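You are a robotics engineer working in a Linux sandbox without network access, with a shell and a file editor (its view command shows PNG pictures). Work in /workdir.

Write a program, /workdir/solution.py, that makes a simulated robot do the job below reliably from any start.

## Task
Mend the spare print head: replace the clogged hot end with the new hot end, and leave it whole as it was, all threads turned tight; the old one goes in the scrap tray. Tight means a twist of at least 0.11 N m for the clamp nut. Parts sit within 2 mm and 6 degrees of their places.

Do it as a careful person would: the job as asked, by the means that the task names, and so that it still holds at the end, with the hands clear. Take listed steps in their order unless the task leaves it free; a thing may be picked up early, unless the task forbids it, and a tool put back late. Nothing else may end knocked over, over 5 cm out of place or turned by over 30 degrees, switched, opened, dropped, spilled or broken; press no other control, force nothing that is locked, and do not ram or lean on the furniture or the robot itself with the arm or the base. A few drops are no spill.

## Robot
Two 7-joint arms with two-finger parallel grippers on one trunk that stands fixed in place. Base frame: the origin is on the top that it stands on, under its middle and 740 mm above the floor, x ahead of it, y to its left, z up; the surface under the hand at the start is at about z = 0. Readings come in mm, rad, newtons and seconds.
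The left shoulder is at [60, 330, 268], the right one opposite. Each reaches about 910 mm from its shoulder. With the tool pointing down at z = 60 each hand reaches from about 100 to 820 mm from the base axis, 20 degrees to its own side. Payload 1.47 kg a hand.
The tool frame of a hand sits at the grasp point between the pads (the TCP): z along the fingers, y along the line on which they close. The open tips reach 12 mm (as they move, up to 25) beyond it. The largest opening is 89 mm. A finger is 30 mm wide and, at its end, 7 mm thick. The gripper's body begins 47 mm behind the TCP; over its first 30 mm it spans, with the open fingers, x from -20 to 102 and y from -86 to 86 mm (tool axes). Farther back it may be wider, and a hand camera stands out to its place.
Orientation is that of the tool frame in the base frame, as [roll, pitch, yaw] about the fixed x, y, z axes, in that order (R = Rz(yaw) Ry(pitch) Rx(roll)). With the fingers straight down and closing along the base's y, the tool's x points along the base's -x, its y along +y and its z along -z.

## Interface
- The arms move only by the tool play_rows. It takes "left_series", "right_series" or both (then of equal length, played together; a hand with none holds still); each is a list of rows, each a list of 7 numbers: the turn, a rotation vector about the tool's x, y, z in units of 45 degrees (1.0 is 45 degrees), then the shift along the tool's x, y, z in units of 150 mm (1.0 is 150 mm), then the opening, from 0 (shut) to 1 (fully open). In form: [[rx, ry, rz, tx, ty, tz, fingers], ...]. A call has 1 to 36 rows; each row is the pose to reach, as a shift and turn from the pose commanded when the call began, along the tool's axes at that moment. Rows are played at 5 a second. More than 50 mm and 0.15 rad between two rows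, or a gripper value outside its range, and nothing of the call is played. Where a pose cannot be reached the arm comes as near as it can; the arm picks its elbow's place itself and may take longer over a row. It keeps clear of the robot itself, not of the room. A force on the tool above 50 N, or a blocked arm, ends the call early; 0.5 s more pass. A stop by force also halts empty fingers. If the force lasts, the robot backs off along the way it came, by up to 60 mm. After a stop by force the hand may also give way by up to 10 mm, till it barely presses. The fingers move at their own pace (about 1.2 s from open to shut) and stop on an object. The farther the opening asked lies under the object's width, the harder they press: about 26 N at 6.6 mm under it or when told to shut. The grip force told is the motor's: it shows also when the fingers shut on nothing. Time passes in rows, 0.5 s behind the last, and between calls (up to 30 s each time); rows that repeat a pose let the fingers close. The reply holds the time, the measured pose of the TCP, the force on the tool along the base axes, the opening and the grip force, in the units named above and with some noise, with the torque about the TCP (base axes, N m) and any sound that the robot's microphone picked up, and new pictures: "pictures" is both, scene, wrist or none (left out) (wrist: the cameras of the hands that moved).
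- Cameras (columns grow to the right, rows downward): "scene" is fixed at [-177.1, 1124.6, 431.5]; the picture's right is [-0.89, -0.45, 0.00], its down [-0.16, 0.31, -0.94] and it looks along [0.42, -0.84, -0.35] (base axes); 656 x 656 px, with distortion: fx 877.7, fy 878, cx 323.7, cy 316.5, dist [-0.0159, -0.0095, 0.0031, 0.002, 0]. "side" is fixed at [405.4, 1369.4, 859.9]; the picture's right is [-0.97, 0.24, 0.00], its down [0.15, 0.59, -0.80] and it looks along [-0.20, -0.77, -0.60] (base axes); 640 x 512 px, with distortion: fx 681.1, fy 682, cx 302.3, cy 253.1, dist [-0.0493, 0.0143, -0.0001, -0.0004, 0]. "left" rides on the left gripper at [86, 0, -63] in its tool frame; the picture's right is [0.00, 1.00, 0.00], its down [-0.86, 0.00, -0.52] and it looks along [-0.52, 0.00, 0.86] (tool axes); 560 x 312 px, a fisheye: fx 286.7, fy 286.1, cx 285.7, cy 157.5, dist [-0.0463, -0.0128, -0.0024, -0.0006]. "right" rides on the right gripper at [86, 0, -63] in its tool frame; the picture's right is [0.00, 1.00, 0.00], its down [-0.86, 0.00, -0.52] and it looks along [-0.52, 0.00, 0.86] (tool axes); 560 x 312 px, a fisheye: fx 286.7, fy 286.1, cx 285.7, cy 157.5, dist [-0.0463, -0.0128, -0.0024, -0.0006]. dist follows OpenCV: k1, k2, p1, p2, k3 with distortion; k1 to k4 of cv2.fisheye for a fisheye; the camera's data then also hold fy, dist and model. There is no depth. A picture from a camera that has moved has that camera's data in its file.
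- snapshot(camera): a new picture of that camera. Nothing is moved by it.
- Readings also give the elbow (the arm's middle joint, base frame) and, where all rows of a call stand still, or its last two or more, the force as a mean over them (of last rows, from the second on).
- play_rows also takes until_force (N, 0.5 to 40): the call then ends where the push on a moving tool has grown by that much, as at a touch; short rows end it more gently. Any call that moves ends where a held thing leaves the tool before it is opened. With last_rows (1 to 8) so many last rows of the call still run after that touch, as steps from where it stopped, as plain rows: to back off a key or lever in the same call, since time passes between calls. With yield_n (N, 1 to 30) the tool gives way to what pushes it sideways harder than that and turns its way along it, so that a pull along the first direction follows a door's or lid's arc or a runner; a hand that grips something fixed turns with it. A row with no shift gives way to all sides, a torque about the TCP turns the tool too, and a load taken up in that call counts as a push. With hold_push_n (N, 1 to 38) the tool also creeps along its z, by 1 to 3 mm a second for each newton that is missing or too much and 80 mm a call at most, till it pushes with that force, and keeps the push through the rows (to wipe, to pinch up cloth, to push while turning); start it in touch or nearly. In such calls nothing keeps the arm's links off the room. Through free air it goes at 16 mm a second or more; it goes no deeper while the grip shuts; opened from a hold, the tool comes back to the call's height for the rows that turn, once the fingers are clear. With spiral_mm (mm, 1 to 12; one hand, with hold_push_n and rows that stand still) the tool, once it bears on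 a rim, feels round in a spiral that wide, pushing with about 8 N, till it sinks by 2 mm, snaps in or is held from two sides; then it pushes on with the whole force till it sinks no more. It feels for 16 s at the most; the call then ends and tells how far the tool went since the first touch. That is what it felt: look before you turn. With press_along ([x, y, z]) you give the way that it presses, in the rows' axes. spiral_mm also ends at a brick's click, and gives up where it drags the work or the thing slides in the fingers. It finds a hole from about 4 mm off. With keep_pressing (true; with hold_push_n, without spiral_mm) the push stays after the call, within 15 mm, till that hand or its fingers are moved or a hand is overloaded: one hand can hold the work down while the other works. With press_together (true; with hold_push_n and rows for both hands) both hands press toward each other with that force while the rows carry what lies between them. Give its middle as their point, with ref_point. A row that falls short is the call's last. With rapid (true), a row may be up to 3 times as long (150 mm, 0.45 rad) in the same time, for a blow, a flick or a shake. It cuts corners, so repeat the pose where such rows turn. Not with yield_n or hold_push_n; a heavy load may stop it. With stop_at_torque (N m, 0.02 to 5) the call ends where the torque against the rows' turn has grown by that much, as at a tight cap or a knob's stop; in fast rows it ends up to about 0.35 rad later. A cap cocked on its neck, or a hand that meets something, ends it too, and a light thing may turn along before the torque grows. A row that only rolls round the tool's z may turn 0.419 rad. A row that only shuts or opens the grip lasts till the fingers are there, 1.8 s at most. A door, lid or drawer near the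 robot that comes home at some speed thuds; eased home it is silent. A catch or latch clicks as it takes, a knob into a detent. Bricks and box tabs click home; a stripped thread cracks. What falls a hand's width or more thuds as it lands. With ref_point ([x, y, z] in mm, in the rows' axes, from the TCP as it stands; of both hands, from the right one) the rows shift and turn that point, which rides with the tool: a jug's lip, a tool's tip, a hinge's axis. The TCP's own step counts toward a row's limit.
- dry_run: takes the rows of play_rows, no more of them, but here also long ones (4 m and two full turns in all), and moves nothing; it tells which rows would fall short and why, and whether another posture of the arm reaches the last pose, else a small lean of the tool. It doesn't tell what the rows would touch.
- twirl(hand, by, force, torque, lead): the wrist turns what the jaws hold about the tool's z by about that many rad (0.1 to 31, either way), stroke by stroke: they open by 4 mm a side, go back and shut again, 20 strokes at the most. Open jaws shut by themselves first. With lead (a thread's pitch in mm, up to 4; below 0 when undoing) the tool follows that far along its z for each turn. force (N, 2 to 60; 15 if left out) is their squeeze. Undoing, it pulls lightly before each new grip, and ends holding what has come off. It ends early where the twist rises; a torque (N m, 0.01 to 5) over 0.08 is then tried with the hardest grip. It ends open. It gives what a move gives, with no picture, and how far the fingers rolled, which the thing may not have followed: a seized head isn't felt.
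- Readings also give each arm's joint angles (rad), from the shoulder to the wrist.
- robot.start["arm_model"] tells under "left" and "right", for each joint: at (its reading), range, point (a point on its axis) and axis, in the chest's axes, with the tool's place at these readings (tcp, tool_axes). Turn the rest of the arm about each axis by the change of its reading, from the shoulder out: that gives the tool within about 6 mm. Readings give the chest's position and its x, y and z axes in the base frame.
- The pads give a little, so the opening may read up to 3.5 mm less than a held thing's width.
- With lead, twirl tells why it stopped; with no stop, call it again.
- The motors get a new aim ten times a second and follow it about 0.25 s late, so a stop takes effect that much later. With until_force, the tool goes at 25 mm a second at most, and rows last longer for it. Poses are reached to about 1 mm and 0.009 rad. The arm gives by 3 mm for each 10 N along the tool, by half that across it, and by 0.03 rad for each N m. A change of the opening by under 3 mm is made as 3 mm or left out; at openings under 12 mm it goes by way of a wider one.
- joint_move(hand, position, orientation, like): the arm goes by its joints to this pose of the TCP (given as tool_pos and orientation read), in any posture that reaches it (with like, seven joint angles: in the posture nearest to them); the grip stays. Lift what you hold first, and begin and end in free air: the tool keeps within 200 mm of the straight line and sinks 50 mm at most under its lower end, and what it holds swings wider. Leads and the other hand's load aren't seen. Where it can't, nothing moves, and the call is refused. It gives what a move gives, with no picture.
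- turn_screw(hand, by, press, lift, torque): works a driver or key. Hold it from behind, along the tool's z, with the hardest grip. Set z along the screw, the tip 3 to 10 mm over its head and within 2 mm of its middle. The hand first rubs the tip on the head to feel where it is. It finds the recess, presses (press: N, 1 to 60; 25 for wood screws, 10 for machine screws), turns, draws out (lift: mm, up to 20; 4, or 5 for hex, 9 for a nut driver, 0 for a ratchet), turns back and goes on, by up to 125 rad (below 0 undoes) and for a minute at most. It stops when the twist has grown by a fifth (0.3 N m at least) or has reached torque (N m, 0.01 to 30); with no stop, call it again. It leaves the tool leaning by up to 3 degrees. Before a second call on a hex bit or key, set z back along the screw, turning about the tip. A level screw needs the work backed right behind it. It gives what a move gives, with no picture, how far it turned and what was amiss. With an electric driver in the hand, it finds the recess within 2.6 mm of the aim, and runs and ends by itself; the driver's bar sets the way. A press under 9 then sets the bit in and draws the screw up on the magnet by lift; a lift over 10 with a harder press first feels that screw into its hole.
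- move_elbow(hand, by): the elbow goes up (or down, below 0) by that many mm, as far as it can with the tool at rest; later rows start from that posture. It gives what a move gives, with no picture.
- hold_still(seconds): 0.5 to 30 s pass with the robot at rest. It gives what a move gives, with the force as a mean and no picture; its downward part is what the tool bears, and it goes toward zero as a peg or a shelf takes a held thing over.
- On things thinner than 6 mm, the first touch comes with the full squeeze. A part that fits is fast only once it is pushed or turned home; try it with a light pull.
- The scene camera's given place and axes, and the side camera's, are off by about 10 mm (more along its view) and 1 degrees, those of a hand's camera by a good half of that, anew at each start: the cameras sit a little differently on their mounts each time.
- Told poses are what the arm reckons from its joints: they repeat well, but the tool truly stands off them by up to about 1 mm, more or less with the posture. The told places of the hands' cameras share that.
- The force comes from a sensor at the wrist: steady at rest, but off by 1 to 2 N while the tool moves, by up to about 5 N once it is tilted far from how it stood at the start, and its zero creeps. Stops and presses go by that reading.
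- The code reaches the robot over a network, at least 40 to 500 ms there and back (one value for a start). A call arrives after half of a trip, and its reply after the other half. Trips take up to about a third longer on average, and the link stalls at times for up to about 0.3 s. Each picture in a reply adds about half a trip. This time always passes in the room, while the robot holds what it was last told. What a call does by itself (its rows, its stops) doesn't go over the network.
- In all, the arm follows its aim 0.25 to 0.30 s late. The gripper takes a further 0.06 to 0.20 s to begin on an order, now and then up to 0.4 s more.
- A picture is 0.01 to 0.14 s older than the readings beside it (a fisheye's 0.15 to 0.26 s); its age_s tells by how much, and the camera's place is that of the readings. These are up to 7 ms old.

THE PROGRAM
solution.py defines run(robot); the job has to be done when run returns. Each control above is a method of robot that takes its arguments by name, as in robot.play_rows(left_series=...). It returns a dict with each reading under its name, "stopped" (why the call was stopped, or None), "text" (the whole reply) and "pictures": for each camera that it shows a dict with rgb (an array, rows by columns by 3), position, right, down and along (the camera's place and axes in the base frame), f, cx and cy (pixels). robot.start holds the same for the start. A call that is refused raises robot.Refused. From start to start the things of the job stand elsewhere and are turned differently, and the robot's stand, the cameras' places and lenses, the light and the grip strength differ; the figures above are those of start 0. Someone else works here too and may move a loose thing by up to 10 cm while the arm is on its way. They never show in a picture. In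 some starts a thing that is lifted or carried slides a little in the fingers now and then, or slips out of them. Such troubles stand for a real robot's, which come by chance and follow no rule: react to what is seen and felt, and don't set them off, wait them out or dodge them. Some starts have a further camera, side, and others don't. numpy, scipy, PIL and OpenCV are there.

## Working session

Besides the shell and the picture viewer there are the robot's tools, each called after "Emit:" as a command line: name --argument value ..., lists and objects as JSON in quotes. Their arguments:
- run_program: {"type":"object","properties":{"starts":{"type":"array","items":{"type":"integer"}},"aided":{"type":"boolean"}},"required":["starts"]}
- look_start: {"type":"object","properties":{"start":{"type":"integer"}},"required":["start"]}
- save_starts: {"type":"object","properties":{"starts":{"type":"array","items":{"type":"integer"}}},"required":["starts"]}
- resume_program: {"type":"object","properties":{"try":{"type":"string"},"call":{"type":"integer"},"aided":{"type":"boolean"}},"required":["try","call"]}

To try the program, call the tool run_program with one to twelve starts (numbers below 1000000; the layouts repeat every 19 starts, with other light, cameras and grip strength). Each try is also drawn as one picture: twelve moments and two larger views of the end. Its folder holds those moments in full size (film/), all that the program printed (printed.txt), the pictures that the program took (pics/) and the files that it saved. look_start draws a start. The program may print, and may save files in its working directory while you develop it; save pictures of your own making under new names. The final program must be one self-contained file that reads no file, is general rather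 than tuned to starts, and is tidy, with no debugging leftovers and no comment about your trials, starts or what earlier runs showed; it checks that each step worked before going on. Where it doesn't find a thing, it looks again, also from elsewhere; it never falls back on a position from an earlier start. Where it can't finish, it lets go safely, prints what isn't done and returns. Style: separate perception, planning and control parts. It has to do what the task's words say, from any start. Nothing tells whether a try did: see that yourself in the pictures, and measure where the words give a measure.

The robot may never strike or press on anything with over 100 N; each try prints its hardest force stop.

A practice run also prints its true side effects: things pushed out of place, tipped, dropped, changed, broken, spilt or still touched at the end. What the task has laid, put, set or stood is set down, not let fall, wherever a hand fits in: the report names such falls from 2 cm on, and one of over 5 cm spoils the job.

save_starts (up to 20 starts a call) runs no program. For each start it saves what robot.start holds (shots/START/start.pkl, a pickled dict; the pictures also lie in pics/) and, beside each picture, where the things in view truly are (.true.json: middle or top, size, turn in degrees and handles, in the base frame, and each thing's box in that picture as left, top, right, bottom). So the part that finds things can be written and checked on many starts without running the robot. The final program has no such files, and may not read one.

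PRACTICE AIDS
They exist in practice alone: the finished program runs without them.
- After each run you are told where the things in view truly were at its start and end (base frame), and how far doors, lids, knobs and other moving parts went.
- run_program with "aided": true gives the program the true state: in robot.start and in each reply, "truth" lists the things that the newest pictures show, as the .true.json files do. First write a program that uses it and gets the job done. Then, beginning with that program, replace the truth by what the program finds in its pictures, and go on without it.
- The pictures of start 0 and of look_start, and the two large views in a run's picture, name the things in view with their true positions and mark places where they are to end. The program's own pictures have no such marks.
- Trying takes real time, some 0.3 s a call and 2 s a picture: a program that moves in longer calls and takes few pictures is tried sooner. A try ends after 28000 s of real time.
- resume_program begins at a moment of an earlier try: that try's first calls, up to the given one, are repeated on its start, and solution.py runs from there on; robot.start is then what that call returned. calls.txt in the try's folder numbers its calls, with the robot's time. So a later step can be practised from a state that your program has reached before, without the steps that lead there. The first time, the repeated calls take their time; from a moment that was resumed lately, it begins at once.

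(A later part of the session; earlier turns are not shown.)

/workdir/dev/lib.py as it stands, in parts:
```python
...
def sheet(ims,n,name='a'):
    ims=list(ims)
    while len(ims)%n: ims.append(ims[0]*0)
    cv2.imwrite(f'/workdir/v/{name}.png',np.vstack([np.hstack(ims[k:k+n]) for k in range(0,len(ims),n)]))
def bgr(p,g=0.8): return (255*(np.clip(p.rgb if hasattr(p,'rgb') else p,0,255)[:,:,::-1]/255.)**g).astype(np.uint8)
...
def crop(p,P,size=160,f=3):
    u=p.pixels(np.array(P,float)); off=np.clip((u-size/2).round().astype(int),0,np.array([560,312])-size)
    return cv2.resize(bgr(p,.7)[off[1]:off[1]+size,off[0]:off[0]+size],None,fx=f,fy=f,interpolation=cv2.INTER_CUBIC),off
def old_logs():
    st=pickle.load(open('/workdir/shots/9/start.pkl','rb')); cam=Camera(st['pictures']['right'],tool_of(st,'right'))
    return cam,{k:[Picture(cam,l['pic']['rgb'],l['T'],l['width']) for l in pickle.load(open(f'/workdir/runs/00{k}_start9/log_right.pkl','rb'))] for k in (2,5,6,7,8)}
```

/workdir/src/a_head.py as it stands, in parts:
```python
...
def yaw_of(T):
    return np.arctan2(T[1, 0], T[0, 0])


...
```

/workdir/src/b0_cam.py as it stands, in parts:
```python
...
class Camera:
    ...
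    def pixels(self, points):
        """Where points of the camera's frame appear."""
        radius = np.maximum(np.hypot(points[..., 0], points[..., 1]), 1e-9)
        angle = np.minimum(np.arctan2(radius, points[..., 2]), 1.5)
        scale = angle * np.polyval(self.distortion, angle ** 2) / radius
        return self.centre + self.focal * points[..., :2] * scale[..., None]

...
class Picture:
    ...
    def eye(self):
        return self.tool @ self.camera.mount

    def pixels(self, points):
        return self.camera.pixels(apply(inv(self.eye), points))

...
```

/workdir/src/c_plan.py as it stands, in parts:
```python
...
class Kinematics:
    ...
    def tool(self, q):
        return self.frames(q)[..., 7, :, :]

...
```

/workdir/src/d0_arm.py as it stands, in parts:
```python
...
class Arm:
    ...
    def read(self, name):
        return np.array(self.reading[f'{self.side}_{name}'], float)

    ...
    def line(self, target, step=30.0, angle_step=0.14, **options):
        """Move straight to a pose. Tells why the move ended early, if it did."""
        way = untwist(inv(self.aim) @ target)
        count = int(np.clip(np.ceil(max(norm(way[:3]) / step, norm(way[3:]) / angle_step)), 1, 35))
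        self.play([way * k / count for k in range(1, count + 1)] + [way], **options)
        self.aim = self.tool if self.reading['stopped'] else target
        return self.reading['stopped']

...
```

```bash
cd /workdir; cat src/c_plan.py src/d0_arm.py dev/s1.py dev/lib.py
```

```text
# =============================================================================
# PLANNING
# =============================================================================

class Kinematics:
    """One arm: spherical shoulder, elbow, offset wrist."""
    UPPER = np.array([52.5, 0, 293])
    FORE = np.array([-77.5, 0, 342.5])
    WRIST = np.array([-76.0, 0, 247])

    def __init__(self, start, side):
        model = start['arm_model'][side]
        self.shoulder = np.add(start['chest position'], model['point'][0])
        self.mirror = np.sign(model['axis'][0][2])
        self.sign = np.array([self.mirror, 1] * 3 + [self.mirror])
        self.low, self.high = np.array(model['range']).T

    def frames(self, q):
        """The frames of the base, the six links and the tool: (..., 8, 4, 4)."""
        q = np.asarray(q) * self.sign
        R = [np.broadcast_to(np.eye(3), q.shape[:-1] + (3, 3))]
        for i in range(7):
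            R.append(R[-1] @ rot(1 if i % 2 else 2, q[..., i]))
        R[7] = R[7] @ rot(2, np.pi)
        shoulder = np.broadcast_to(self.shoulder, q.shape[:-1] + (3,))
        elbow = shoulder + R[3] @ self.UPPER
        wrist = elbow + R[4] @ self.FORE
        origins = [shoulder] * 4 + [elbow, wrist, wrist, wrist + R[6] @ self.WRIST]
        return pose(np.stack(origins, -2), np.stack(R, -3))

    def tool(self, q):
        return self.frames(q)[..., 7, :, :]

    def solve(self, T, roll):
        """The four postures (..., 4, 7) that reach T with a wrist roll; nan where none does."""
        q7 = np.asarray(roll) * self.mirror
        R6 = T[..., :3, :3] @ rot(2, -np.pi - q7)
        reach = T[..., :3, 3] - R6 @ self.WRIST - self.shoulder
        q7 = np.broadcast_to(q7, reach.shape[:-1])
        a, b = norm(self.UPPER), norm(self.FORE)
        bend = np.arctan2(self.UPPER[0], self.UPPER[2]) - np.arctan2(self.FORE[0], self.FORE[2])
        postures = []
        with np.errstate(invalid='ignore', divide='ignore'):
            q4 = np.arccos(((reach ** 2).sum(-1) - a * a - b * b) / (2 * a * b)) + bend
            reach4 = rotate(rot(1, -q4), self.UPPER) + self.FORE
            reach6 = rotate(transposed(R6), reach)
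            swing = np.arcsin(-reach6[..., 1] / reach4[..., 0])
            for q5 in (swing, np.pi - swing):
                reach5 = rotate(rot(2, -q5), reach4)
                q6 = np.arctan2(reach5[..., 0], reach5[..., 2]) - np.arctan2(reach6[..., 0], reach6[..., 2])
                R3 = R6 @ rot(1, -q6) @ rot(2, -q5) @ rot(1, -q4)
                for s in (1, -1):
                    q1 = np.arctan2(s * R3[..., 1, 2], s * R3[..., 0, 2])
                    q2 = s * np.arccos(np.clip(R3[..., 2, 2], -1, 1))
                    q3 = np.arctan2(s * R3[..., 2, 1], -s * R3[..., 2, 0])
                    postures.append(np.stack([q1, q2, q3, q4, wrap(q5), wrap(q6), q7], -1))
        return np.stack(postures, -2) * self.sign

    def room(self, q):
        """How far postures are from the nearest joint limit."""
        return np.nan_to_num(np.minimum(q - self.low, self.high - q).min(-1), nan=-1.0)

    def postures(self, T):
        q = self.solve(T, np.linspace(-2.9, 2.9, 97)).reshape(-1, 7)
        return q[self.room(q) > 0.06]

    def follow(self, q, T):
        """For each posture the nearest one that reaches T; nan where there is none near."""
        rolls = q[:, 6:] + np.linspace(-0.3, 0.3, 13)
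        found = self.solve(T, rolls).reshape(len(q), -1, 7)
        gap = np.where(self.room(found) > 0.04, norm(found - q[:, None], axis=-1), np.inf)
        best = found[np.arange(len(q)), gap.argmin(1)]
        best[gap.min(1) > 0.9] = np.nan
        return best


def beads(*knots):
    """Spheres (x, y, z, r) strung along a line of knots."""
    knots = np.array(knots, float)
    parts = [knots[:1]]
    for a, b in zip(knots, knots[1:]):
        count = int(np.ceil(norm((b - a)[:3]) / (0.9 * min(a[3], b[3]))))
        parts.append(np.linspace(a, b, count + 1)[1:])
    return np.vstack(parts)


# The right arm's base and links as spheres in their frames; the left arm is its mirror image.
LINKS = (
    np.vstack([beads((0, 0, -250, 50), (0, 0, -110, 48), (0, 0, -30, 52)), [(0, 0, -290, 68), (-75, 0, -228, 30)]]),
    beads((0, -5, 0, 52), (0, 70, 0, 52)),
    beads((0, 70, 45, 52), (0, 70, 95, 52), (0, 0, 95, 48), (0, 0, 215, 43)),
    beads((-0, 0, 240, 42), (20, 22, 275, 42), (52.5, 22, 293, 42), (52.5, -55, 293, 42)),
    beads((0, -58, 0, 42), (-77, -65, 85, 42), (-77, 0, 85, 42), (-77, 0, 175, 42)),
    beads((0, -10, -150, 34), (0, -50, -110, 30), (0, -65, -60, 30), (0, -60, 0, 32)),
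    np.vstack([beads((0, 0, 0, 42), (0, -35, 0, 42)), beads((-38, 0, 0, 41), (-76, 0, 0, 40), (-76, 0, 40, 40))]),
)
MAST = np.vstack([beads((0, 0, 20, 54), (0, 0, 55, 40)), beads((-95, 0, 85, 32), (55, 0, 85, 31)),
                  beads((0, 0, 100, 24), (-160, 0, 700, 24)), [(-130, 0, 820, 90)]])
OPEN = 88.7


def tip_reach(opening):
    """How far the finger tips reach beyond the TCP."""
    return np.interp(opening, (0, 20, 30, 44, 60, 75, OPEN), (24.3, 25.3, 24.9, 23.7, 21.3, 17.6, 12.4))


def hand_spheres(opening):
    """The gripper and its camera as spheres in the tool frame."""
    tip, half = tip_reach(opening), opening / 2
    knuckle = np.interp(opening, (0, 20, 44, OPEN), (54, 62, 72, 86)), np.interp(opening, (20, 44, OPEN), (-45, -52, -72))
    side = [(x, half + 3.5, tip - 4.5, 4.5) for x in (-11, 0, 11)]
    side += [(x, half + 7.5, tip - z, 9) for x in (-7, 7) for z in (20, 35)]
    side += [(0, half + 15, tip - 56, 17), (0, knuckle[0] - 15, knuckle[1], 18), (0, 28, -72, 26), (0, 20, -112, 35)]
    middle = [(0, 0, -70, 25), (0, 0, -145, 44), (0, 0, -175, 50), (-38, 0, -103, 26),
              (93, 0, -83, 22), (72, 0, -100, 14), (52, 0, -114, 14)]
    return np.vstack([side, np.multiply(side, (1, -1, 1, 1)), middle])


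class Obstacles:
    """What an arm has to stay clear of: the bench, the walls, boxes (pose, half sizes) and spheres."""
    OVERHANG = 45       # how far the arms may go beyond the outline of the bench

    def __init__(self, outline, boxes, spheres):
        self.outline, self.boxes = outline, boxes
        self.spheres = np.vstack([MAST, *spheres])

    def distance(self, points):
        beyond = (points[..., :2] @ self.outline[:, :2].T + self.outline[:, 2]).max(-1)
        gap = np.minimum(points[..., 2], self.OVERHANG - beyond)
        for frame, half in self.boxes:
            outside = abs(apply(inv(frame), points)) - half
            np.minimum(gap, norm(np.maximum(outside, 0), axis=-1) + np.minimum(outside.max(-1), 0), out=gap)
        squares = (points ** 2).sum(-1)[..., None] - 2 * points @ self.spheres[:, :3].T + (self.spheres[:, :3] ** 2).sum(-1)
        return np.minimum(gap, (np.sqrt(abs(squares)) - self.spheres[:, 3]).min(-1))

    def clearance(self, tools, hand):
        """The least gap of a hand's spheres at each of these tool poses."""
        centres = hand[:, :3] @ transposed(tools[..., :3, :3]) + tools[..., None, :3, 3]
        return (self.distance(centres) - hand[:, 3]).min(-1)


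class Planner:
    """Clear postures of one arm, and routes between them."""
    MARGIN = 16.0
    EFFORT = np.array([1, 1, 0.7, 1, 0.7, 0.7, 0.4])

    def __init__(self, kinematics):
        self.kin = kinematics
        self.links = [spheres * (1, kinematics.mirror, 1, 1) for spheres in LINKS]
        self.random = np.random.default_rng(0)

    def body(self, q, hand):
        """The spheres of each of the eight bodies in the base frame."""
        frames = self.kin.frames(q)
        bodies = []
        for i, spheres in enumerate(self.links + [hand]):
            centres = spheres[:, :3] @ transposed(frames[..., i, :3, :3]) + frames[..., i, None, :3, 3]
            radii = np.broadcast_to(spheres[:, 3:], centres.shape[:-1] + (1,))
            bodies.append(np.concatenate([centres, radii], -1))
        return bodies

    def self_clearance(self, bodies):
        gap = np.inf
        for near, far in (((0, 1, 2), (5, 6, 7)), ((0, 1), (4,)), ((3, 4), (7,))):
            a = np.concatenate([bodies[i] for i in near], -2)[..., None, :]
            b = np.concatenate([bodies[i] for i in far], -2)[..., None, :, :]
            gap = np.minimum(gap, (norm(a[..., :3] - b[..., :3], axis=-1) - a[..., 3] - b[..., 3]).min((-1, -2)))
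        return gap

    def arm_clearance(self, q, hand, obstacles):
        """The least gap of the links to the obstacles, and of the arm and hand to themselves."""
        bodies = self.body(q, hand)
        links = np.concatenate(bodies[3:7], -2)
        return np.minimum((obstacles.distance(links[..., :3]) - links[..., 3]).min(-1), self.self_clearance(bodies))

    def clearance(self, q, hand, obstacles):
        return np.minimum(self.arm_clearance(q, hand, obstacles), obstacles.clearance(self.kin.tool(q), hand))

    def rate(self, q, poses, hand, obstacles):
        """The cost of working through these tool poses from each posture; inf where it can't be done."""
        cost = np.zeros(len(q))
        for T in poses:
            live = np.isfinite(cost)
            if not live.any():
                break
            after = self.kin.follow(q[live], T)
            gap = np.nan_to_num(self.arm_clearance(after, hand, obstacles), nan=-1.0)
            strain = np.maximum(0, 35 - gap) / 8 + 15 * np.maximum(0, 0.3 - self.kin.room(after))
            cost[live] = np.maximum(cost[live], np.where(gap > 10, strain, np.inf))
            q = q.copy()
            q[live] = after
        return cost

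    def entries(self, poses, hand, obstacles):
        """The postures at the first pose from which all the poses can be worked through, with their costs."""
        q = self.kin.postures(poses[0])
        cost = self.rate(q, poses, hand, obstacles)
        return q[np.isfinite(cost)], cost[np.isfinite(cost)]

    def route(self, start, goals, costs, hand, obstacles, tilt):
        """Waypoints from start to the cheapest goal in reach, and its index. The tool leans by tilt at most."""
        own = float(self.clearance(start, hand, obstacles))
        ends = self.clearance(goals, hand, obstacles)
        tilt = max(tilt, np.arccos(-self.kin.tool(start)[2, 2]) + 0.05)

        def passable(a, b):
            q = np.linspace(a, b, int(abs(b - a).max() / 0.035) + 2)
            tools = self.kin.tool(q)
            if (-tools[:, 2, 2] < np.cos(tilt)).any():
                return False
            # Close to either end the route may be as tight as that end is.
            way = np.r_[0, np.cumsum(norm(np.diff(tools[:, :3, 3], axis=0), axis=1))]
            gap = self.clearance(q, hand, obstacles)
            need = np.minimum(np.minimum(gap[0] + way / 10, gap[-1] + (way[-1] - way) / 10) - 1.5, self.MARGIN)
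            return (gap >= need).all()

        costs = costs + np.where(ends > min(own, 4), 0, np.inf)
        direct = costs + norm((goals - start) * self.EFFORT, axis=1)
        for i in np.argsort(direct)[:12]:
            if direct[i] < direct.min() + 1 and passable(start, goals[i]):
                return [goals[i]], i
        chosen = np.argsort(costs + 0.15 * norm(goals - start, axis=1))[:150]
        chosen = chosen[np.isfinite(costs[chosen])]
        for count in (4000, 16000) if len(chosen) else ():
            anchors = self.kin.tool(np.vstack([start, goals[chosen]]))[:, :3, 3]
            nodes = np.vstack([start, goals[chosen], self.roadmap(anchors, count, hand, obstacles)])
            path = self.search(nodes, costs[chosen], passable)
            if path:
                return self.shorten(nodes[path], passable)[1:], chosen[path[-1] - 1]
        raise Trouble('no clear way for the arm')

    def roadmap(self, anchors, count, hand, obstacles):
        """Clear postures with the tool pointing down, over the anchors and all round."""
        uniform = self.random.uniform
        places = uniform((-150, -450, 130), (550, 450, 500), (count, 3)) + self.kin.shoulder * (0, 1, 0)
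        near = count // 4
        places[:near] = anchors[0] + uniform((-60, -60, 0), (60, 60, 220), (near, 3))
        places[near:2 * near] = self.random.choice(anchors[1:], near) + uniform((-60, -60, 0), (60, 60, 220), (near, 3))
        tools = pose(places, rot(2, uniform(-np.pi, np.pi, count))) @ DOWN
        q = self.kin.solve(tools, uniform(-2.9, 2.9, count)).reshape(-1, 7)
        q = self.random.permutation(q[self.kin.room(q) > 0.08])[:count // 2]
        gaps = [self.clearance(part, hand, obstacles) for part in np.array_split(q, len(q) // 200 + 1)]
        return q[np.concatenate(gaps) > self.MARGIN]

    def search(self, nodes, goal_costs, passable):
        """The cheapest way from node 0 to one of the next nodes, checking only the edges that it takes."""
        count = len(nodes)
        lengths, neighbours = cKDTree(nodes * self.EFFORT).query(nodes * self.EFFORT, min(count, 40))
        graph = csr_matrix((lengths.ravel() ** 1.2 + 0.01, neighbours.ravel(), np.arange(count + 1) * lengths.shape[1]))
        graph = graph.maximum(graph.T).tocsr()
        checked = set()
        for _ in range(400):
            distance, before = csgraph.dijkstra(graph, indices=0, return_predecessors=True)
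            total = distance[1:len(goal_costs) + 1] + goal_costs
            if not np.isfinite(total.min()):
                break
            path = [1 + total.argmin()]
            while path[0]:
                path.insert(0, before[path[0]])
            edges = set(zip(path, path[1:]))
            if edges <= checked:
                return path
            for a, b in edges - checked:
                if passable(nodes[a], nodes[b]):
                    checked.add((a, b))
                else:
                    graph[a, b] = graph[b, a] = np.inf
        return None

    @staticmethod
    def shorten(path, passable):
        kept, i = [path[0]], 0
        while i < len(path) - 1:
            i = next(j for j in range(len(path) - 1, i, -1) if j == i + 1 or passable(path[i], path[j]))
            kept.append(path[i])
        return kept

# =============================================================================
# CONTROL
# =============================================================================

class Arm:
    """Moves one arm and keeps its latest readings."""

    def __init__(self, robot, side):
        self.robot, self.side, self.reading = robot, side, robot.start
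        self.kin = Kinematics(robot.start, side)
        self.planner = Planner(self.kin)
        self.camera = Camera(robot.start['pictures'][side], self.tool)
        self.aim = self.tool                    # the pose last commanded
        self.opening = self.width               # the opening last commanded
        self.load = np.zeros((0, 4))            # what the hand holds, as spheres

    def read(self, name):
        return np.array(self.reading[f'{self.side}_{name}'], float)

    @property
    def tool(self):
        return pose(self.read('tool_pos'), Rotation.from_euler('xyz', self.read('orientation')).as_matrix())

    @property
    def q(self):
        return self.read('joint angles')

    @property
    def width(self):
        return float(self.read('grip_width'))

    @property
    def hand(self):
        return np.vstack([hand_spheres(self.width), self.load])

    def spheres(self):
        return np.vstack(self.planner.body(self.q, self.hand))

    def play(self, rows, **options):
        grip = min(1.0, self.opening / OPEN)
        series = [[*map(float, row[3:] / (np.pi / 4)), *map(float, row[:3] / 150), grip] for row in rows]
        self.reading = self.robot.play_rows(**{f'{self.side}_series': series}, **options)

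    def line(self, target, step=30.0, angle_step=0.14, **options):
        """Move straight to a pose. Tells why the move ended early, if it did."""
        way = untwist(inv(self.aim) @ target)
        count = int(np.clip(np.ceil(max(norm(way[:3]) / step, norm(way[3:]) / angle_step)), 1, 35))
        self.play([way * k / count for k in range(1, count + 1)] + [way], **options)
        self.aim = self.tool if self.reading['stopped'] else target
        return self.reading['stopped']

    def fingers(self, opening):
        self.opening = opening
        self.play([np.zeros(6)] * 2)

    def rest(self, seconds=0.5):
        self.reading = self.robot.hold_still(seconds=seconds)

    def picture(self):
        self.rest()
        rgb = self.robot.snapshot(camera=self.side)['pictures'][self.side]['rgb']
        return Picture(self.camera, rgb, self.tool, self.width)

    def follow(self, waypoints):
        """Go through postures by the joints, in steps short enough to keep to the planned way."""
        for goal in waypoints:
            start = self.q
            for q in np.linspace(start, goal, int(np.ceil(abs(goal - start).max() / 0.5)) + 1)[1:]:
                T = self.kin.tool(q)
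                self.reading = self.robot.joint_move(
                    hand=self.side, position=T[:3, 3].tolist(), like=q.tolist(),
                    orientation=Rotation.from_matrix(T[:3, :3]).as_euler('xyz').tolist())
                self.aim = self.tool if self.reading['stopped'] else T
                if self.reading['stopped']:
                    return self.reading['stopped']
        return None

import pickle, time
PITCH = turn(np.arctan2(0.517, 0.856), 1)
def go(arm, poses, obs):
    t = time.time()
    poses = [T for T in poses if obs.clearance(T, arm.hand) > 16]
    if not poses: return False
    E = [arm.planner.entries([T], arm.hand, obs) for T in poses]
    Q = np.vstack([e[0] for e in E])
    if not len(Q): return False
    try: way, i = arm.planner.route(arm.q, Q, np.concatenate([e[1] for e in E]), arm.hand, obs, 1.1)
    except Trouble: print('no route'); return False
    t = time.time() - t; q0 = arm.q
    try: s = arm.follow(way)
    except arm.robot.Refused as e: s = 'REFUSED ' + str(e)
    if s or len(way) > 1 or abs(arm.q - way[-1]).max() > .15: print(arm.side, len(way), round(t, 1), np.round(q0, 2), np.round(way[-1], 2), 'dq', np.round(abs(arm.q - way[-1]).max(), 2), np.round(arm.tool[:3, 3]), s)
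    return True
def run(robot):
    arms = [Arm(robot, s) for s in ('left', 'right')]
    log = []
    unknown = [(shift(250, 0, 0), np.array([900, 1000, 275]))]
    bench = BenchMap(np.vstack([MAST] + [a.spheres() for a in arms]))
    def keep(a, p):
        bench.add(p)
        log.append(dict(side=a.side, rgb=p.rgb.astype(np.uint8), tool=p.tool, width=p.opening, q={b.side: b.q for b in arms}, truth=a.reading.get('truth')))
    for a in arms:
        keep(a, Picture(a.camera, robot.start['pictures'][a.side]['rgb'], a.tool, a.width))
        if a.tool[2, 3] < 330: a.line(shift(z=330 - a.tool[2, 3]) @ a.aim)
    seen = []
    def poses(x, y): return [flat(x, y, 470, yaw) @ DOWN @ PITCH @ shift(-86, 0, 63) for yaw in np.arange(8) * np.pi / 4]
    for a, o in (arms[::-1], arms):
        sgn = np.sign(a.kin.shoulder[1])
        for wanted in ([(340, 110), (230, 110)], [(170, 130), (230, 130)], [(400, 330), (300, 330), (230, 330)], [(330, 560), (230, 560), (130, 560)]):
            for x, y in wanted:
                obs = Obstacles(bench.outline(), unknown, [o.spheres()])
                if go(a, poses(x, sgn * y), obs):
                    keep(a, a.picture()); seen.append((x, int(sgn * y), int(np.degrees(yaw_of(a.tool))))); break
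    print(seen)
    pickle.dump(dict(start=dict(robot.start), log=log), open('survey.pkl', 'wb'))
import sys, pickle, time, glob, json, os
_src='/workdir/src/'
for _f in sorted(glob.glob(_src+'[a-d]*.py')): exec(compile(open(_f).read(),_f,'exec'))
np.set_printoptions(precision=2,suppress=True,linewidth=200)
def tool_of(r,s): return pose(r[s+'_tool_pos'],Rotation.from_euler('xyz',r[s+'_orientation']).as_matrix())
def start_pics(st):
    out=[]
    for s in ('left','right'):
        T=tool_of(st,s); out.append(Picture(Camera(st['pictures'][s],T),st['pictures'][s]['rgb'],T,88.7))
    return out
def sheet(ims,n,name='a'):
    ims=list(ims)
    while len(ims)%n: ims.append(ims[0]*0)
    cv2.imwrite(f'/workdir/v/{name}.png',np.vstack([np.hstack(ims[k:k+n]) for k in range(0,len(ims),n)]))
def bgr(p,g=0.8): return (255*(np.clip(p.rgb if hasattr(p,'rgb') else p,0,255)[:,:,::-1]/255.)**g).astype(np.uint8)
def load_survey(f):
    D=pickle.load(open(f,'rb')); st=D['start']
    class Rb: start=st
    arms={s:Arm(Rb,s) for s in ('left','right')}
    b=BenchMap(np.vstack([MAST]+[a.spheres() for a in arms.values()]))
    truth={}
    for l in D['log']:
        b.add(Picture(arms[l['side']].camera,l['rgb'],l['tool'],l['width']))
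        for t in l['truth'] or []: truth[(t['name'],tuple(t.get('centre',t.get('top'))))]=t
    return b,arms,list(truth.values()),D
def mapim(b):
    eq=b.outline(); ins=(b.cells[...,:2]@eq[:,:2].T+eq[:,2]).max(-1)<0
    im=np.zeros(b.bare.shape+(3,),np.uint8); im[ins]=70; im[b.bare]=(0,130,0); return im
def mappx(b,p): return (int((p[1]-b.CORNER[1])/b.CELL),int((p[0]-b.CORNER[0])/b.CELL))
def overlay(model,p,T,im,f,off,col=(0,255,0)):
    C=inv(p.eye)@T; sh=model.visible_edges(inv(C)[:3,3])
    sh=sh[~fingers(round(p.opening),0).hides(p.camera.mount[:3,3],apply(inv(p.tool)@T,model.edges[sh,0]))]
    for u in p.pixels(apply(T,model.edges[sh,0])):
        x,y=((u-off+.5)*f-.5).round().astype(int)
        if 0<=x<im.shape[1]-1 and 0<=y<im.shape[0]-1: im[y:y+2,x:x+2]=col
def crop(p,P,size=160,f=3):
    u=p.pixels(np.array(P,float)); off=np.clip((u-size/2).round().astype(int),0,np.array([560,312])-size)
    return cv2.resize(bgr(p,.7)[off[1]:off[1]+size,off[0]:off[0]+size],None,fx=f,fy=f,interpolation=cv2.INTER_CUBIC),off
def old_logs():
    st=pickle.load(open('/workdir/shots/9/start.pkl','rb')); cam=Camera(st['pictures']['right'],tool_of(st,'right'))
    return cam,{k:[Picture(cam,l['pic']['rgb'],l['T'],l['width']) for l in pickle.load(open(f'/workdir/runs/00{k}_start9/log_right.pkl','rb'))] for k in (2,5,6,7,8)}
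```

View /workdir/start0/pics/000_side.png

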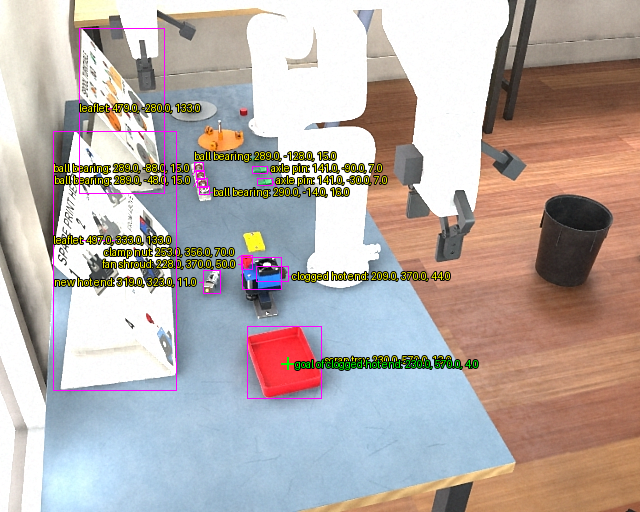

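```bash
cd /workdir; ls runs shots; cat dev/t4.py dev/t5.py dev/t6.py; python3 -c "
import json,glob
for f in sorted(glob.glob('shots/9/*.true.json')+glob.glob('shots/9/*/*.true.json')):
    print(f); 
    d=json.load(open(f))
    for t in (d if isinstance(d,list) else d.get('things',d)): print('  ',t)
" | cut -c1-260
```

```text
runs:
002_start9
003_start7
004_start15
005_start9
006_start9
007_start9
008_start9
009_start9
010_start9
011_start9
013_start25
013_start30
014_start25
014_start26
014_start30
014_start31

shots:
0
1
10
11
12
13
14
15
16
17
18
19
2
20
21
22
23
24
25
26
27
28
29
3
30
31
32
33
34
35
36
37
4
5
5003
6
7
8
9
exec(open('lib.py').read())
ims=[]
for f in sorted(glob.glob('/workdir/runs/014*/survey.pkl')):
    b,arms,truth,D=load_survey(f); im=mapim(b)
    for t in truth: cv2.circle(im,mappx(b,t.get('centre',t.get('top'))),2,(0,0,255),-1)
    for p in b.pictures: cv2.circle(im,mappx(b,p.eye[:3,3]),4,(255,255,0))
    ims.append(cv2.resize(np.ascontiguousarray(im[::-1,::-1]),None,fx=1.6,fy=1.6,interpolation=cv2.INTER_NEAREST))
    if 'start26' in f: sheet([bgr(p) for p in b.pictures],3,'b')
sheet(ims,2)
exec(open('lib.py').read())
cam,L=old_logs()
head=Model([block((-35,31),(-22,22),(56.5,59),'blue'),block((-35,5),(-22,22),(31,58),'blue'),block((-35,5),(-20,20),(59,67),'black'),lathe(2,[(67,15),(68,15)],'metal',(-15,0)),
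 lathe(2,[(59,9),(73,9)],'red',(23,-14)),lathe(2,[(73,21),(81,21)],'red',(23,-14))])
G=flat(230,170,0,0); pics=L[2][1:8]+L[5][2:4]
for it in range(3):
    t=time.time()
    S=[Sighting(head,p,G,(4,4,3,.02,.02,.03),reaches=(14,10,7,5,3.5,2.5,2) if it==0 else (4,3,2,1.5)) for p in pics]
    G=fuse(S,flat(*G[:2,3],0,yaw_of(G)),(5,5,.01,1e-4,1e-4,.05),True)
    print(time.time()-t,G[:3,3],np.degrees(yaw_of(G)),cam.mount[:3,3],[round(s.support,2) for s in S])
pickle.dump(cam.mount,open('mount9.pkl','wb'))
ims=[]
for p in pics[:8]:
    im,off=crop(p,(228,170,55),170,2.8); overlay(head,p,G,im,2.8,off); ims.append(im)
sheet(ims,4)
exec(open('lib.py').read())
cam,L=old_logs(); cam.mount=pickle.load(open('mount9.pkl','rb'))
f=lambda p:cv2.resize(bgr(p,.7)[22:312,130:440],None,fx=1.5,fy=1.5,interpolation=cv2.INTER_CUBIC)
sheet([f(L[6][i]) for i in (3,6,7,10,11,12)]+[f(L[7][i]) for i in (18,20)],4)
for i in (11,12): print(L[6][i].tool[:3,3],np.degrees(yaw_of(L[6][i].tool)))
for l in pickle.load(open('/workdir/runs/006_start9/log_right.pkl','rb'))[12]['truth']: 
    if l['name'] in('fan shroud','clamp nut'): print(l)
shots/9/pics/000_left.true.json
   {'name': 'new hot end', 'centre': [117.0, 197.0, 11.0], 'size': [22.0, 67.0, 22.0], 'yaw': 85.0, 'tilt': 0, 'foot_top_z': [0.0, 22.0], 'box': [95, -67, 135, -18]}
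   {'name': 'fan shroud', 'centre': [228.0, 170.0, 50.0], 'size': [44.0, 66.0, 38.0], 'yaw': -90.0, 'tilt': 0, 'foot_top_z': [31.0, 69.0], 'box': [61, -5, 113, 53]}
   {'name': 'clamp nut', 'centre': [253.0, 156.0, 70.0], 'size': [21.0, 21.0, 22.0], 'yaw': -90.0, 'tilt': 0, 'foot_top_z': [59.0, 81.0], 'box': [66, 34, 85, 54]}
   {'name': 'clogged hot end', 'centre': [209.0, 170.0, 44.0], 'size': [22.0, 67.0, 22.0], 'yaw': -90.0, 'tilt': 0, 'foot_top_z': [33.0, 55.0], 'box': [80, -10, 100, 8]}
   {'name': 'scrap', 'top': [230.0, 370.0, 4.0], 'size': [124.0, 94.0], 'yaw': -87.0}
   {'name': 'leaflet', 'centre': [453.0, 274.0, 133.0], 'size': [420.0, 193.0, 265.0], 'yaw': -75.0, 'tilt': 0, 'foot_top_z': [0.0, 265.0], 'box': [43, 45, 304, 315]}
   {'name': 'scrap tray', 'centre': [230.0, 370.0, 13.0], 'size': [130.0, 100.0, 25.0], 'yaw': -87.0, 'tilt': 0, 'foot_top_z': [0.0, 25.0], 'box': [152, -39, 262, 42]}
   {'name': 'ball bearing', 'centre': [290.0, -214.0, 16.0], 'size': [22.0, 22.0, 7.0], 'yaw': -90.0, 'tilt': 0, 'foot_top_z': [12.0, 19.0], 'box': [4, 82, 11, 95]}
shots/9/pics/000_right.true.json
   {'name': 'new hot end', 'centre': [117.0, 197.0, 11.0], 'size': [22.0, 67.0, 22.0], 'yaw': 85.0, 'tilt': 0, 'foot_top_z': [0.0, 22.0], 'box': [389, -125, 423, -103]}
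   {'name': 'fan shroud', 'centre': [228.0, 170.0, 50.0], 'size': [44.0, 66.0, 38.0], 'yaw': -90.0, 'tilt': 0, 'foot_top_z': [31.0, 69.0], 'box': [371, -113, 448, -52]}
   {'name': 'clamp nut', 'centre': [253.0, 156.0, 70.0], 'size': [21.0, 21.0, 22.0], 'yaw': -90.0, 'tilt': 0, 'foot_top_z': [59.0, 81.0], 'box': [391, -87, 420, -64]}
   {'name': 'clogged hot end', 'centre': [209.0, 170.0, 44.0], 'size': [22.0, 67.0, 22.0], 'yaw': -90.0, 'tilt': 0, 'foot_top_z': [33.0, 55.0], 'box': [389, -111, 412, -100]}
   {'name': 'scrap', 'top': [230.0, 370.0, 4.0], 'size': [124.0, 94.0], 'yaw': -87.0}
   {'name': 'leaflet', 'centre': [453.0, 274.0, 133.0], 'size': [420.0, 193.0, 265.0], 'yaw': -75.0, 'tilt': 0, 'foot_top_z': [0.0, 265.0], 'box': [306, -45, 578, 276]}
   {'name': 'scrap tray', 'centre': [230.0, 370.0, 13.0], 'size': [130.0, 100.0, 25.0], 'yaw': -87.0, 'tilt': 0, 'foot_top_z': [0.0, 25.0], 'box': [436, -91, 550, 22]}
   {'name': 'ball bearing', 'centre': [290.0, -214.0, 16.0], 'size': [22.0, 22.0, 7.0], 'yaw': -90.0, 'tilt': 0, 'foot_top_z': [12.0, 19.0], 'box': [115, -39, 137, -19]}
shots/9/pics/000_scene.true.json
   {'name': 'new hot end', 'centre': [117.0, 197.0, 11.0], 'size': [22.0, 67.0, 22.0], 'yaw': 85.0, 'tilt': 0, 'foot_top_z': [0.0, 22.0], 'box': [144, 462, 204, 483]}
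   {'name': 'fan shroud', 'centre': [228.0, 170.0, 50.0], 'size': [44.0, 66.0, 38.0], 'yaw': -90.0, 'tilt': 0, 'foot_top_z': [31.0, 69.0], 'box': [243, 426, 305, 476]}
   {'name': 'clamp nut', 'centre': [253.0, 156.0, 70.0], 'size': [21.0, 21.0, 22.0], 'yaw': -90.0, 'tilt': 0, 'foot_top_z': [59.0, 81.0], 'box': [287, 425, 308, 450]}
   {'name': 'clogged hot end', 'centre': [209.0, 170.0, 44.0], 'size': [22.0, 67.0, 22.0], 'yaw': -90.0, 'tilt': 0, 'foot_top_z': [33.0, 55.0], 'box': [226, 445, 288, 467]}
   {'name': 'scrap', 'top': [230.0, 370.0, 4.0], 'size': [124.0, 94.0], 'yaw': -87.0}
   {'name': 'leaflet', 'centre': [453.0, 274.0, 133.0], 'size': [420.0, 193.0, 265.0], 'yaw': -75.0, 'tilt': 0, 'foot_top_z': [0.0, 265.0], 'box': [320, 199, 633, 550]}
   {'name': 'scrap tray', 'centre': [230.0, 370.0, 13.0], 'size': [130.0, 100.0, 25.0], 'yaw': -87.0, 'tilt': 0, 'foot_top_z': [0.0, 25.0], 'box': [232, 372, 313, 432]}
   {'name': 'ball bearing', 'centre': [290.0, -214.0, 16.0], 'size': [22.0, 22.0, 7.0], 'yaw': -90.0, 'tilt': 0, 'foot_top_z': [12.0, 19.0]}
shots/9/pics/000_side.true.json
   {'name': 'new hot end', 'centre': [117.0, 197.0, 11.0], 'size': [22.0, 67.0, 22.0], 'yaw': 85.0, 'tilt': 0, 'foot_top_z': [0.0, 22.0], 'box': [380, 305, 427, 323]}
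   {'name': 'fan shroud', 'centre': [228.0, 170.0, 50.0], 'size': [44.0, 66.0, 38.0], 'yaw': -90.0, 'tilt': 0, 'foot_top_z': [31.0, 69.0], 'box': [301, 265, 351, 304]}
   {'name': 'clamp nut', 'centre': [253.0, 156.0, 70.0], 'size': [21.0, 21.0, 22.0], 'yaw': -90.0, 'tilt': 0, 'foot_top_z': [59.0, 81.0], 'box': [300, 258, 314, 277]}
   {'name': 'clogged hot end', 'centre': [209.0, 170.0, 44.0], 'size': [22.0, 67.0, 22.0], 'yaw': -90.0, 'tilt': 0, 'foot_top_z': [33.0, 55.0], 'box': [319, 278, 361, 296]}
   {'name': 'scrap', 'top': [230.0, 370.0, 4.0], 'size': [124.0, 94.0], 'yaw': -87.0}
   {'name': 'leaflet', 'centre': [453.0, 274.0, 133.0], 'size': [420.0, 193.0, 265.0], 'yaw': -75.0, 'tilt': 0, 'foot_top_z': [0.0, 265.0], 'box': [70, 130, 282, 529]}
   {'name': 'scrap tray', 'centre': [230.0, 370.0, 13.0], 'size': [130.0, 100.0, 25.0], 'yaw': -87.0, 'tilt': 0, 'foot_top_z': [0.0, 25.0], 'box': [294, 363, 391, 464]}
   {'name': 'ball bearing', 'centre': [290.0, -214.0, 16.0], 'size': [22.0, 22.0, 7.0], 'yaw': -90.0, 'tilt': 0, 'foot_top_z': [12.0, 19.0]}
```

```bash
cd /workdir/dev; cat > t7.py <<'E'
exec(open('lib.py').read())
cam,L=old_logs(); cam.mount=pickle.load(open('mount9.pkl','rb'))
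for k in L:
    print(k,[(i,tuple(np.round(p.tool[:3,3]).astype(int).tolist()),int(np.degrees(yaw_of(p.tool))),int(p.opening)) for i,p in enumerate(L[k])])
ims=[crop(p,(228,170,45),190,2.6)[0] for p in [L[2][i] for i in (1,3,5,7)]+[L[6][i] for i in (13,15,17)]+[L[7][18]]]
sheet(ims,4)
E
python3 t7.py
```

```text
2 [(0, (171, 156, 249), 179, 88), (1, (245, 170, 102), 179, 88), (2, (238, 181, 101), -134, 88), (3, (227, 185, 101), -89, 88), (4, (233, 154, 158), -67, 88), (5, (228, 175, 96), -89, 88), (6, (240, 159, 102), 135, 88), (7, (228, 154, 102), 90, 88), (8, (220, 185, 167), 106, 88), (9, (195, 177, 165), 54, 88), (10, (195, 177, 165), 54, 88), (11, (195, 177, 165), 54, 88)]
5 [(0, (210, -10, 31), 44, 88), (1, (223, 4, 42), 44, 88), (2, (253, 156, 150), 90, 36), (3, (253, 156, 97), 89, 36), (4, (253, 156, 97), 90, 21), (5, (253, 155, 98), 90, 31), (6, (253, 156, 98), 90, 31), (7, (253, 155, 100), 90, 31), (8, (253, 156, 100), 90, 31), (9, (254, 156, 100), 90, 31), (10, (253, 156, 108), -99, 20)]
6 [(0, (300, 60, 130), -179, 20), (1, (300, 60, 38), 179, 36), (2, (300, 60, 131), -179, 36), (3, (212, 170, 102), 0, 60), (4, (216, 170, 120), 0, 60), (5, (216, 170, 68), 0, 60), (6, (216, 170, 68), 0, 43), (7, (216, 170, 71), 0, 43), (8, (216, 170, 78), 0, 43), (9, (216, 170, 90), 0, 43), (10, (216, 171, 130), 0, 43), (11, (330, 150, 37), 89, 60), (12, (330, 150, 131), 90, 60), (13, (201, 170, 85), 0, 60), (14, (225, 147, 85), 90, 60), (15, (208, 153, 85), 45, 60), (16, (248, 170, 85), 179, 60), (17, (225, 165, 91), 90, 60), (18, (234, 161, 89), 134, 60)]
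7 [(0, (210, 170, 62), 0, 36), (1, (210, 170, 63), 0, 22), (2, (210, 170, 80), 0, 22), (3, (210, 170, 63), 0, 22), (4, (210, 170, 63), 0, 22), (5, (210, 170, 63), 0, 22), (6, (210, 170, 68), 0, 22), (7, (210, 170, 67), 0, 22), (8, (212, 170, 69), 0, 22), (9, (208, 170, 69), 0, 22), (10, (212, 170, 71), 0, 22), (11, (208, 170, 69), 0, 22), (12, (210, 170, 63), 0, 22), (13, (210, 172, 68), 0, 22), (14, (210, 171, 130), 0, 22), (15, (340, -20, 30), 0, 39), (16, (340, -20, 130), 0, 39), (17, (202, 170, 80), 0, 88), (18, (225, 146, 80), 90, 88), (19, (249, 170, 80), -179, 88), (20, (233, 173, 86), -160, 88), (21, (225, 175, 86), -90, 88)]
8 [(0, (216, 170, 130), 0, 43), (1, (217, 170, 68), 0, 43), (2, (216, 170, 73), 0, 43), (3, (217, 170, 73), 0, 43), (4, (215, 170, 77), 0, 43), (5, (218, 170, 76), 0, 43), (6, (215, 170, 76), 0, 43), (7, (216, 171, 76), 0, 43), (8, (217, 172, 76), 0, 43), (9, (217, 170, 68), 0, 43), (10, (216, 169, 130), 0, 60), (11, (254, 155, 131), 0, 20), (12, (253, 156, 102), 0, 20), (13, (253, 156, 104), 0, 20), (14, (254, 156, 104), 0, 20), (15, (252, 156, 104), 0, 20), (16, (255, 156, 106), 0, 20), (17, (252, 156, 104), 0, 20), (18, (253, 156, 105), 0, 20), (19, (254, 156, 104), 0, 20), (20, (253, 156, 107), 0, 20), (21, (253, 156, 106), -90, 28), (22, (253, 156, 106), -90, 28), (23, (253, 156, 105), -90, 28), (24, (253, 156, 104), -90, 28), (25, (253, 156, 103), -90, 28), (26, (253, 156, 102), -90, 28), (27, (253, 156, 101), -70, 20), (28, (253, 156, 101), -139, 21)]
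```

View /workdir/v/a.png

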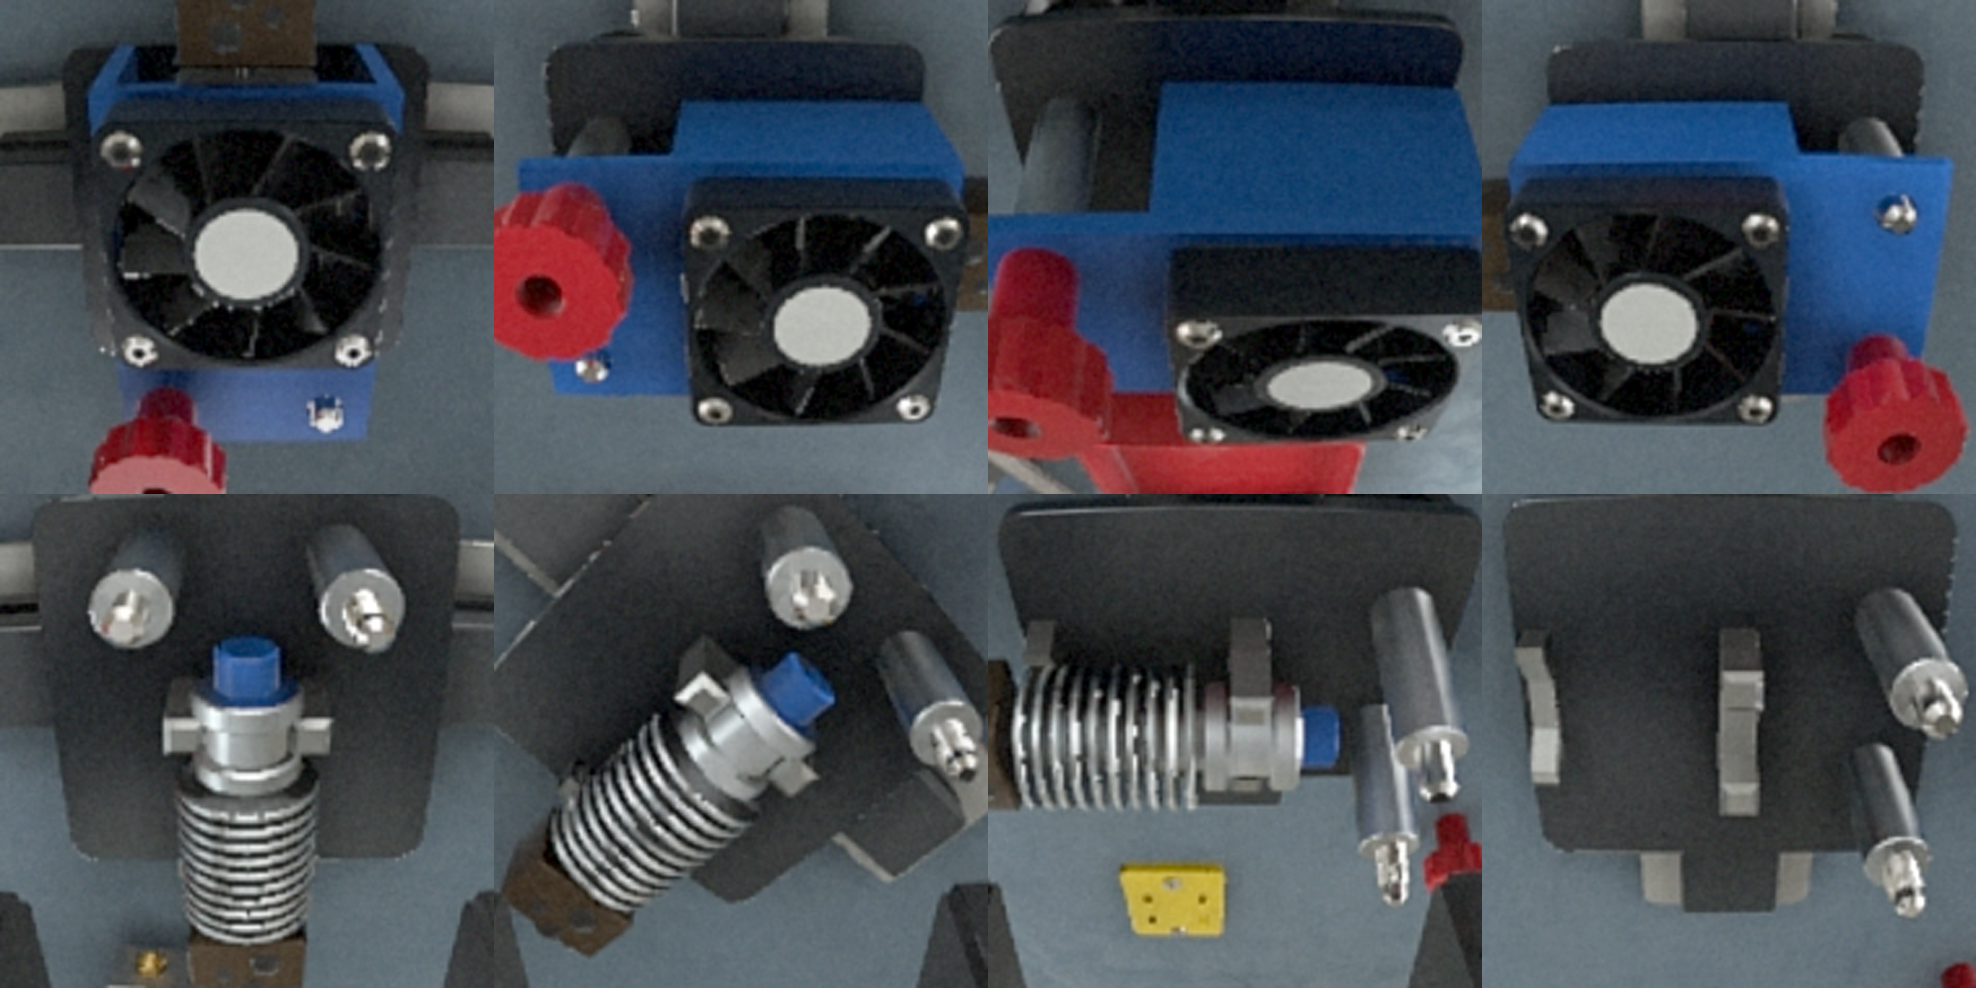

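```bash
cd /workdir/dev; cat > t8.py <<'E'
exec(open('lib.py').read())
cam,L=old_logs(); cam.mount=pickle.load(open('mount9.pkl','rb'))
def rect(p,z,x0,x1,y0,y1,f=7):
    X,Y=np.meshgrid(np.arange(x0,x1,1/f),np.arange(y1,y0,-1/f))
    P=np.dstack([X+230,Y+170,0*X+z]); im=bgr(cv2.remap(p.rgb,p.pixels(P).astype(np.float32),None,cv2.INTER_CUBIC),.6).copy()
    for x in range(x0,x1,5):
        u=int((x-x0)*f); cv2.line(im,(u,0),(u,10),(0,255,255)); cv2.line(im,(u,im.shape[0]//2-3),(u,im.shape[0]//2+3),(0,255,255))
        if x%10==0: cv2.putText(im,str(x),(u-10,24),0,.4,(0,255,255))
    for y in range(y0,y1,5):
        u=int((y1-y)*f); cv2.line(im,(0,u),(10,u),(0,255,255))
        if y%10==0: cv2.putText(im,str(y),(12,u+4),0,.4,(0,255,255))
    cv2.putText(im,f'z={z} eye={np.round(p.eye[:3,3]-(230,170,0))}',(30,im.shape[0]-8),0,.5,(0,255,0))
    return im
sheet([rect(L[6][14],44,-65,45,-35,35),rect(L[6][16],44,-65,45,-35,35),rect(L[7][18],26,-65,45,-35,35),rect(L[7][21],26,-65,45,-35,35)],2)
E
python3 t8.py
```

```text
(no output)
```

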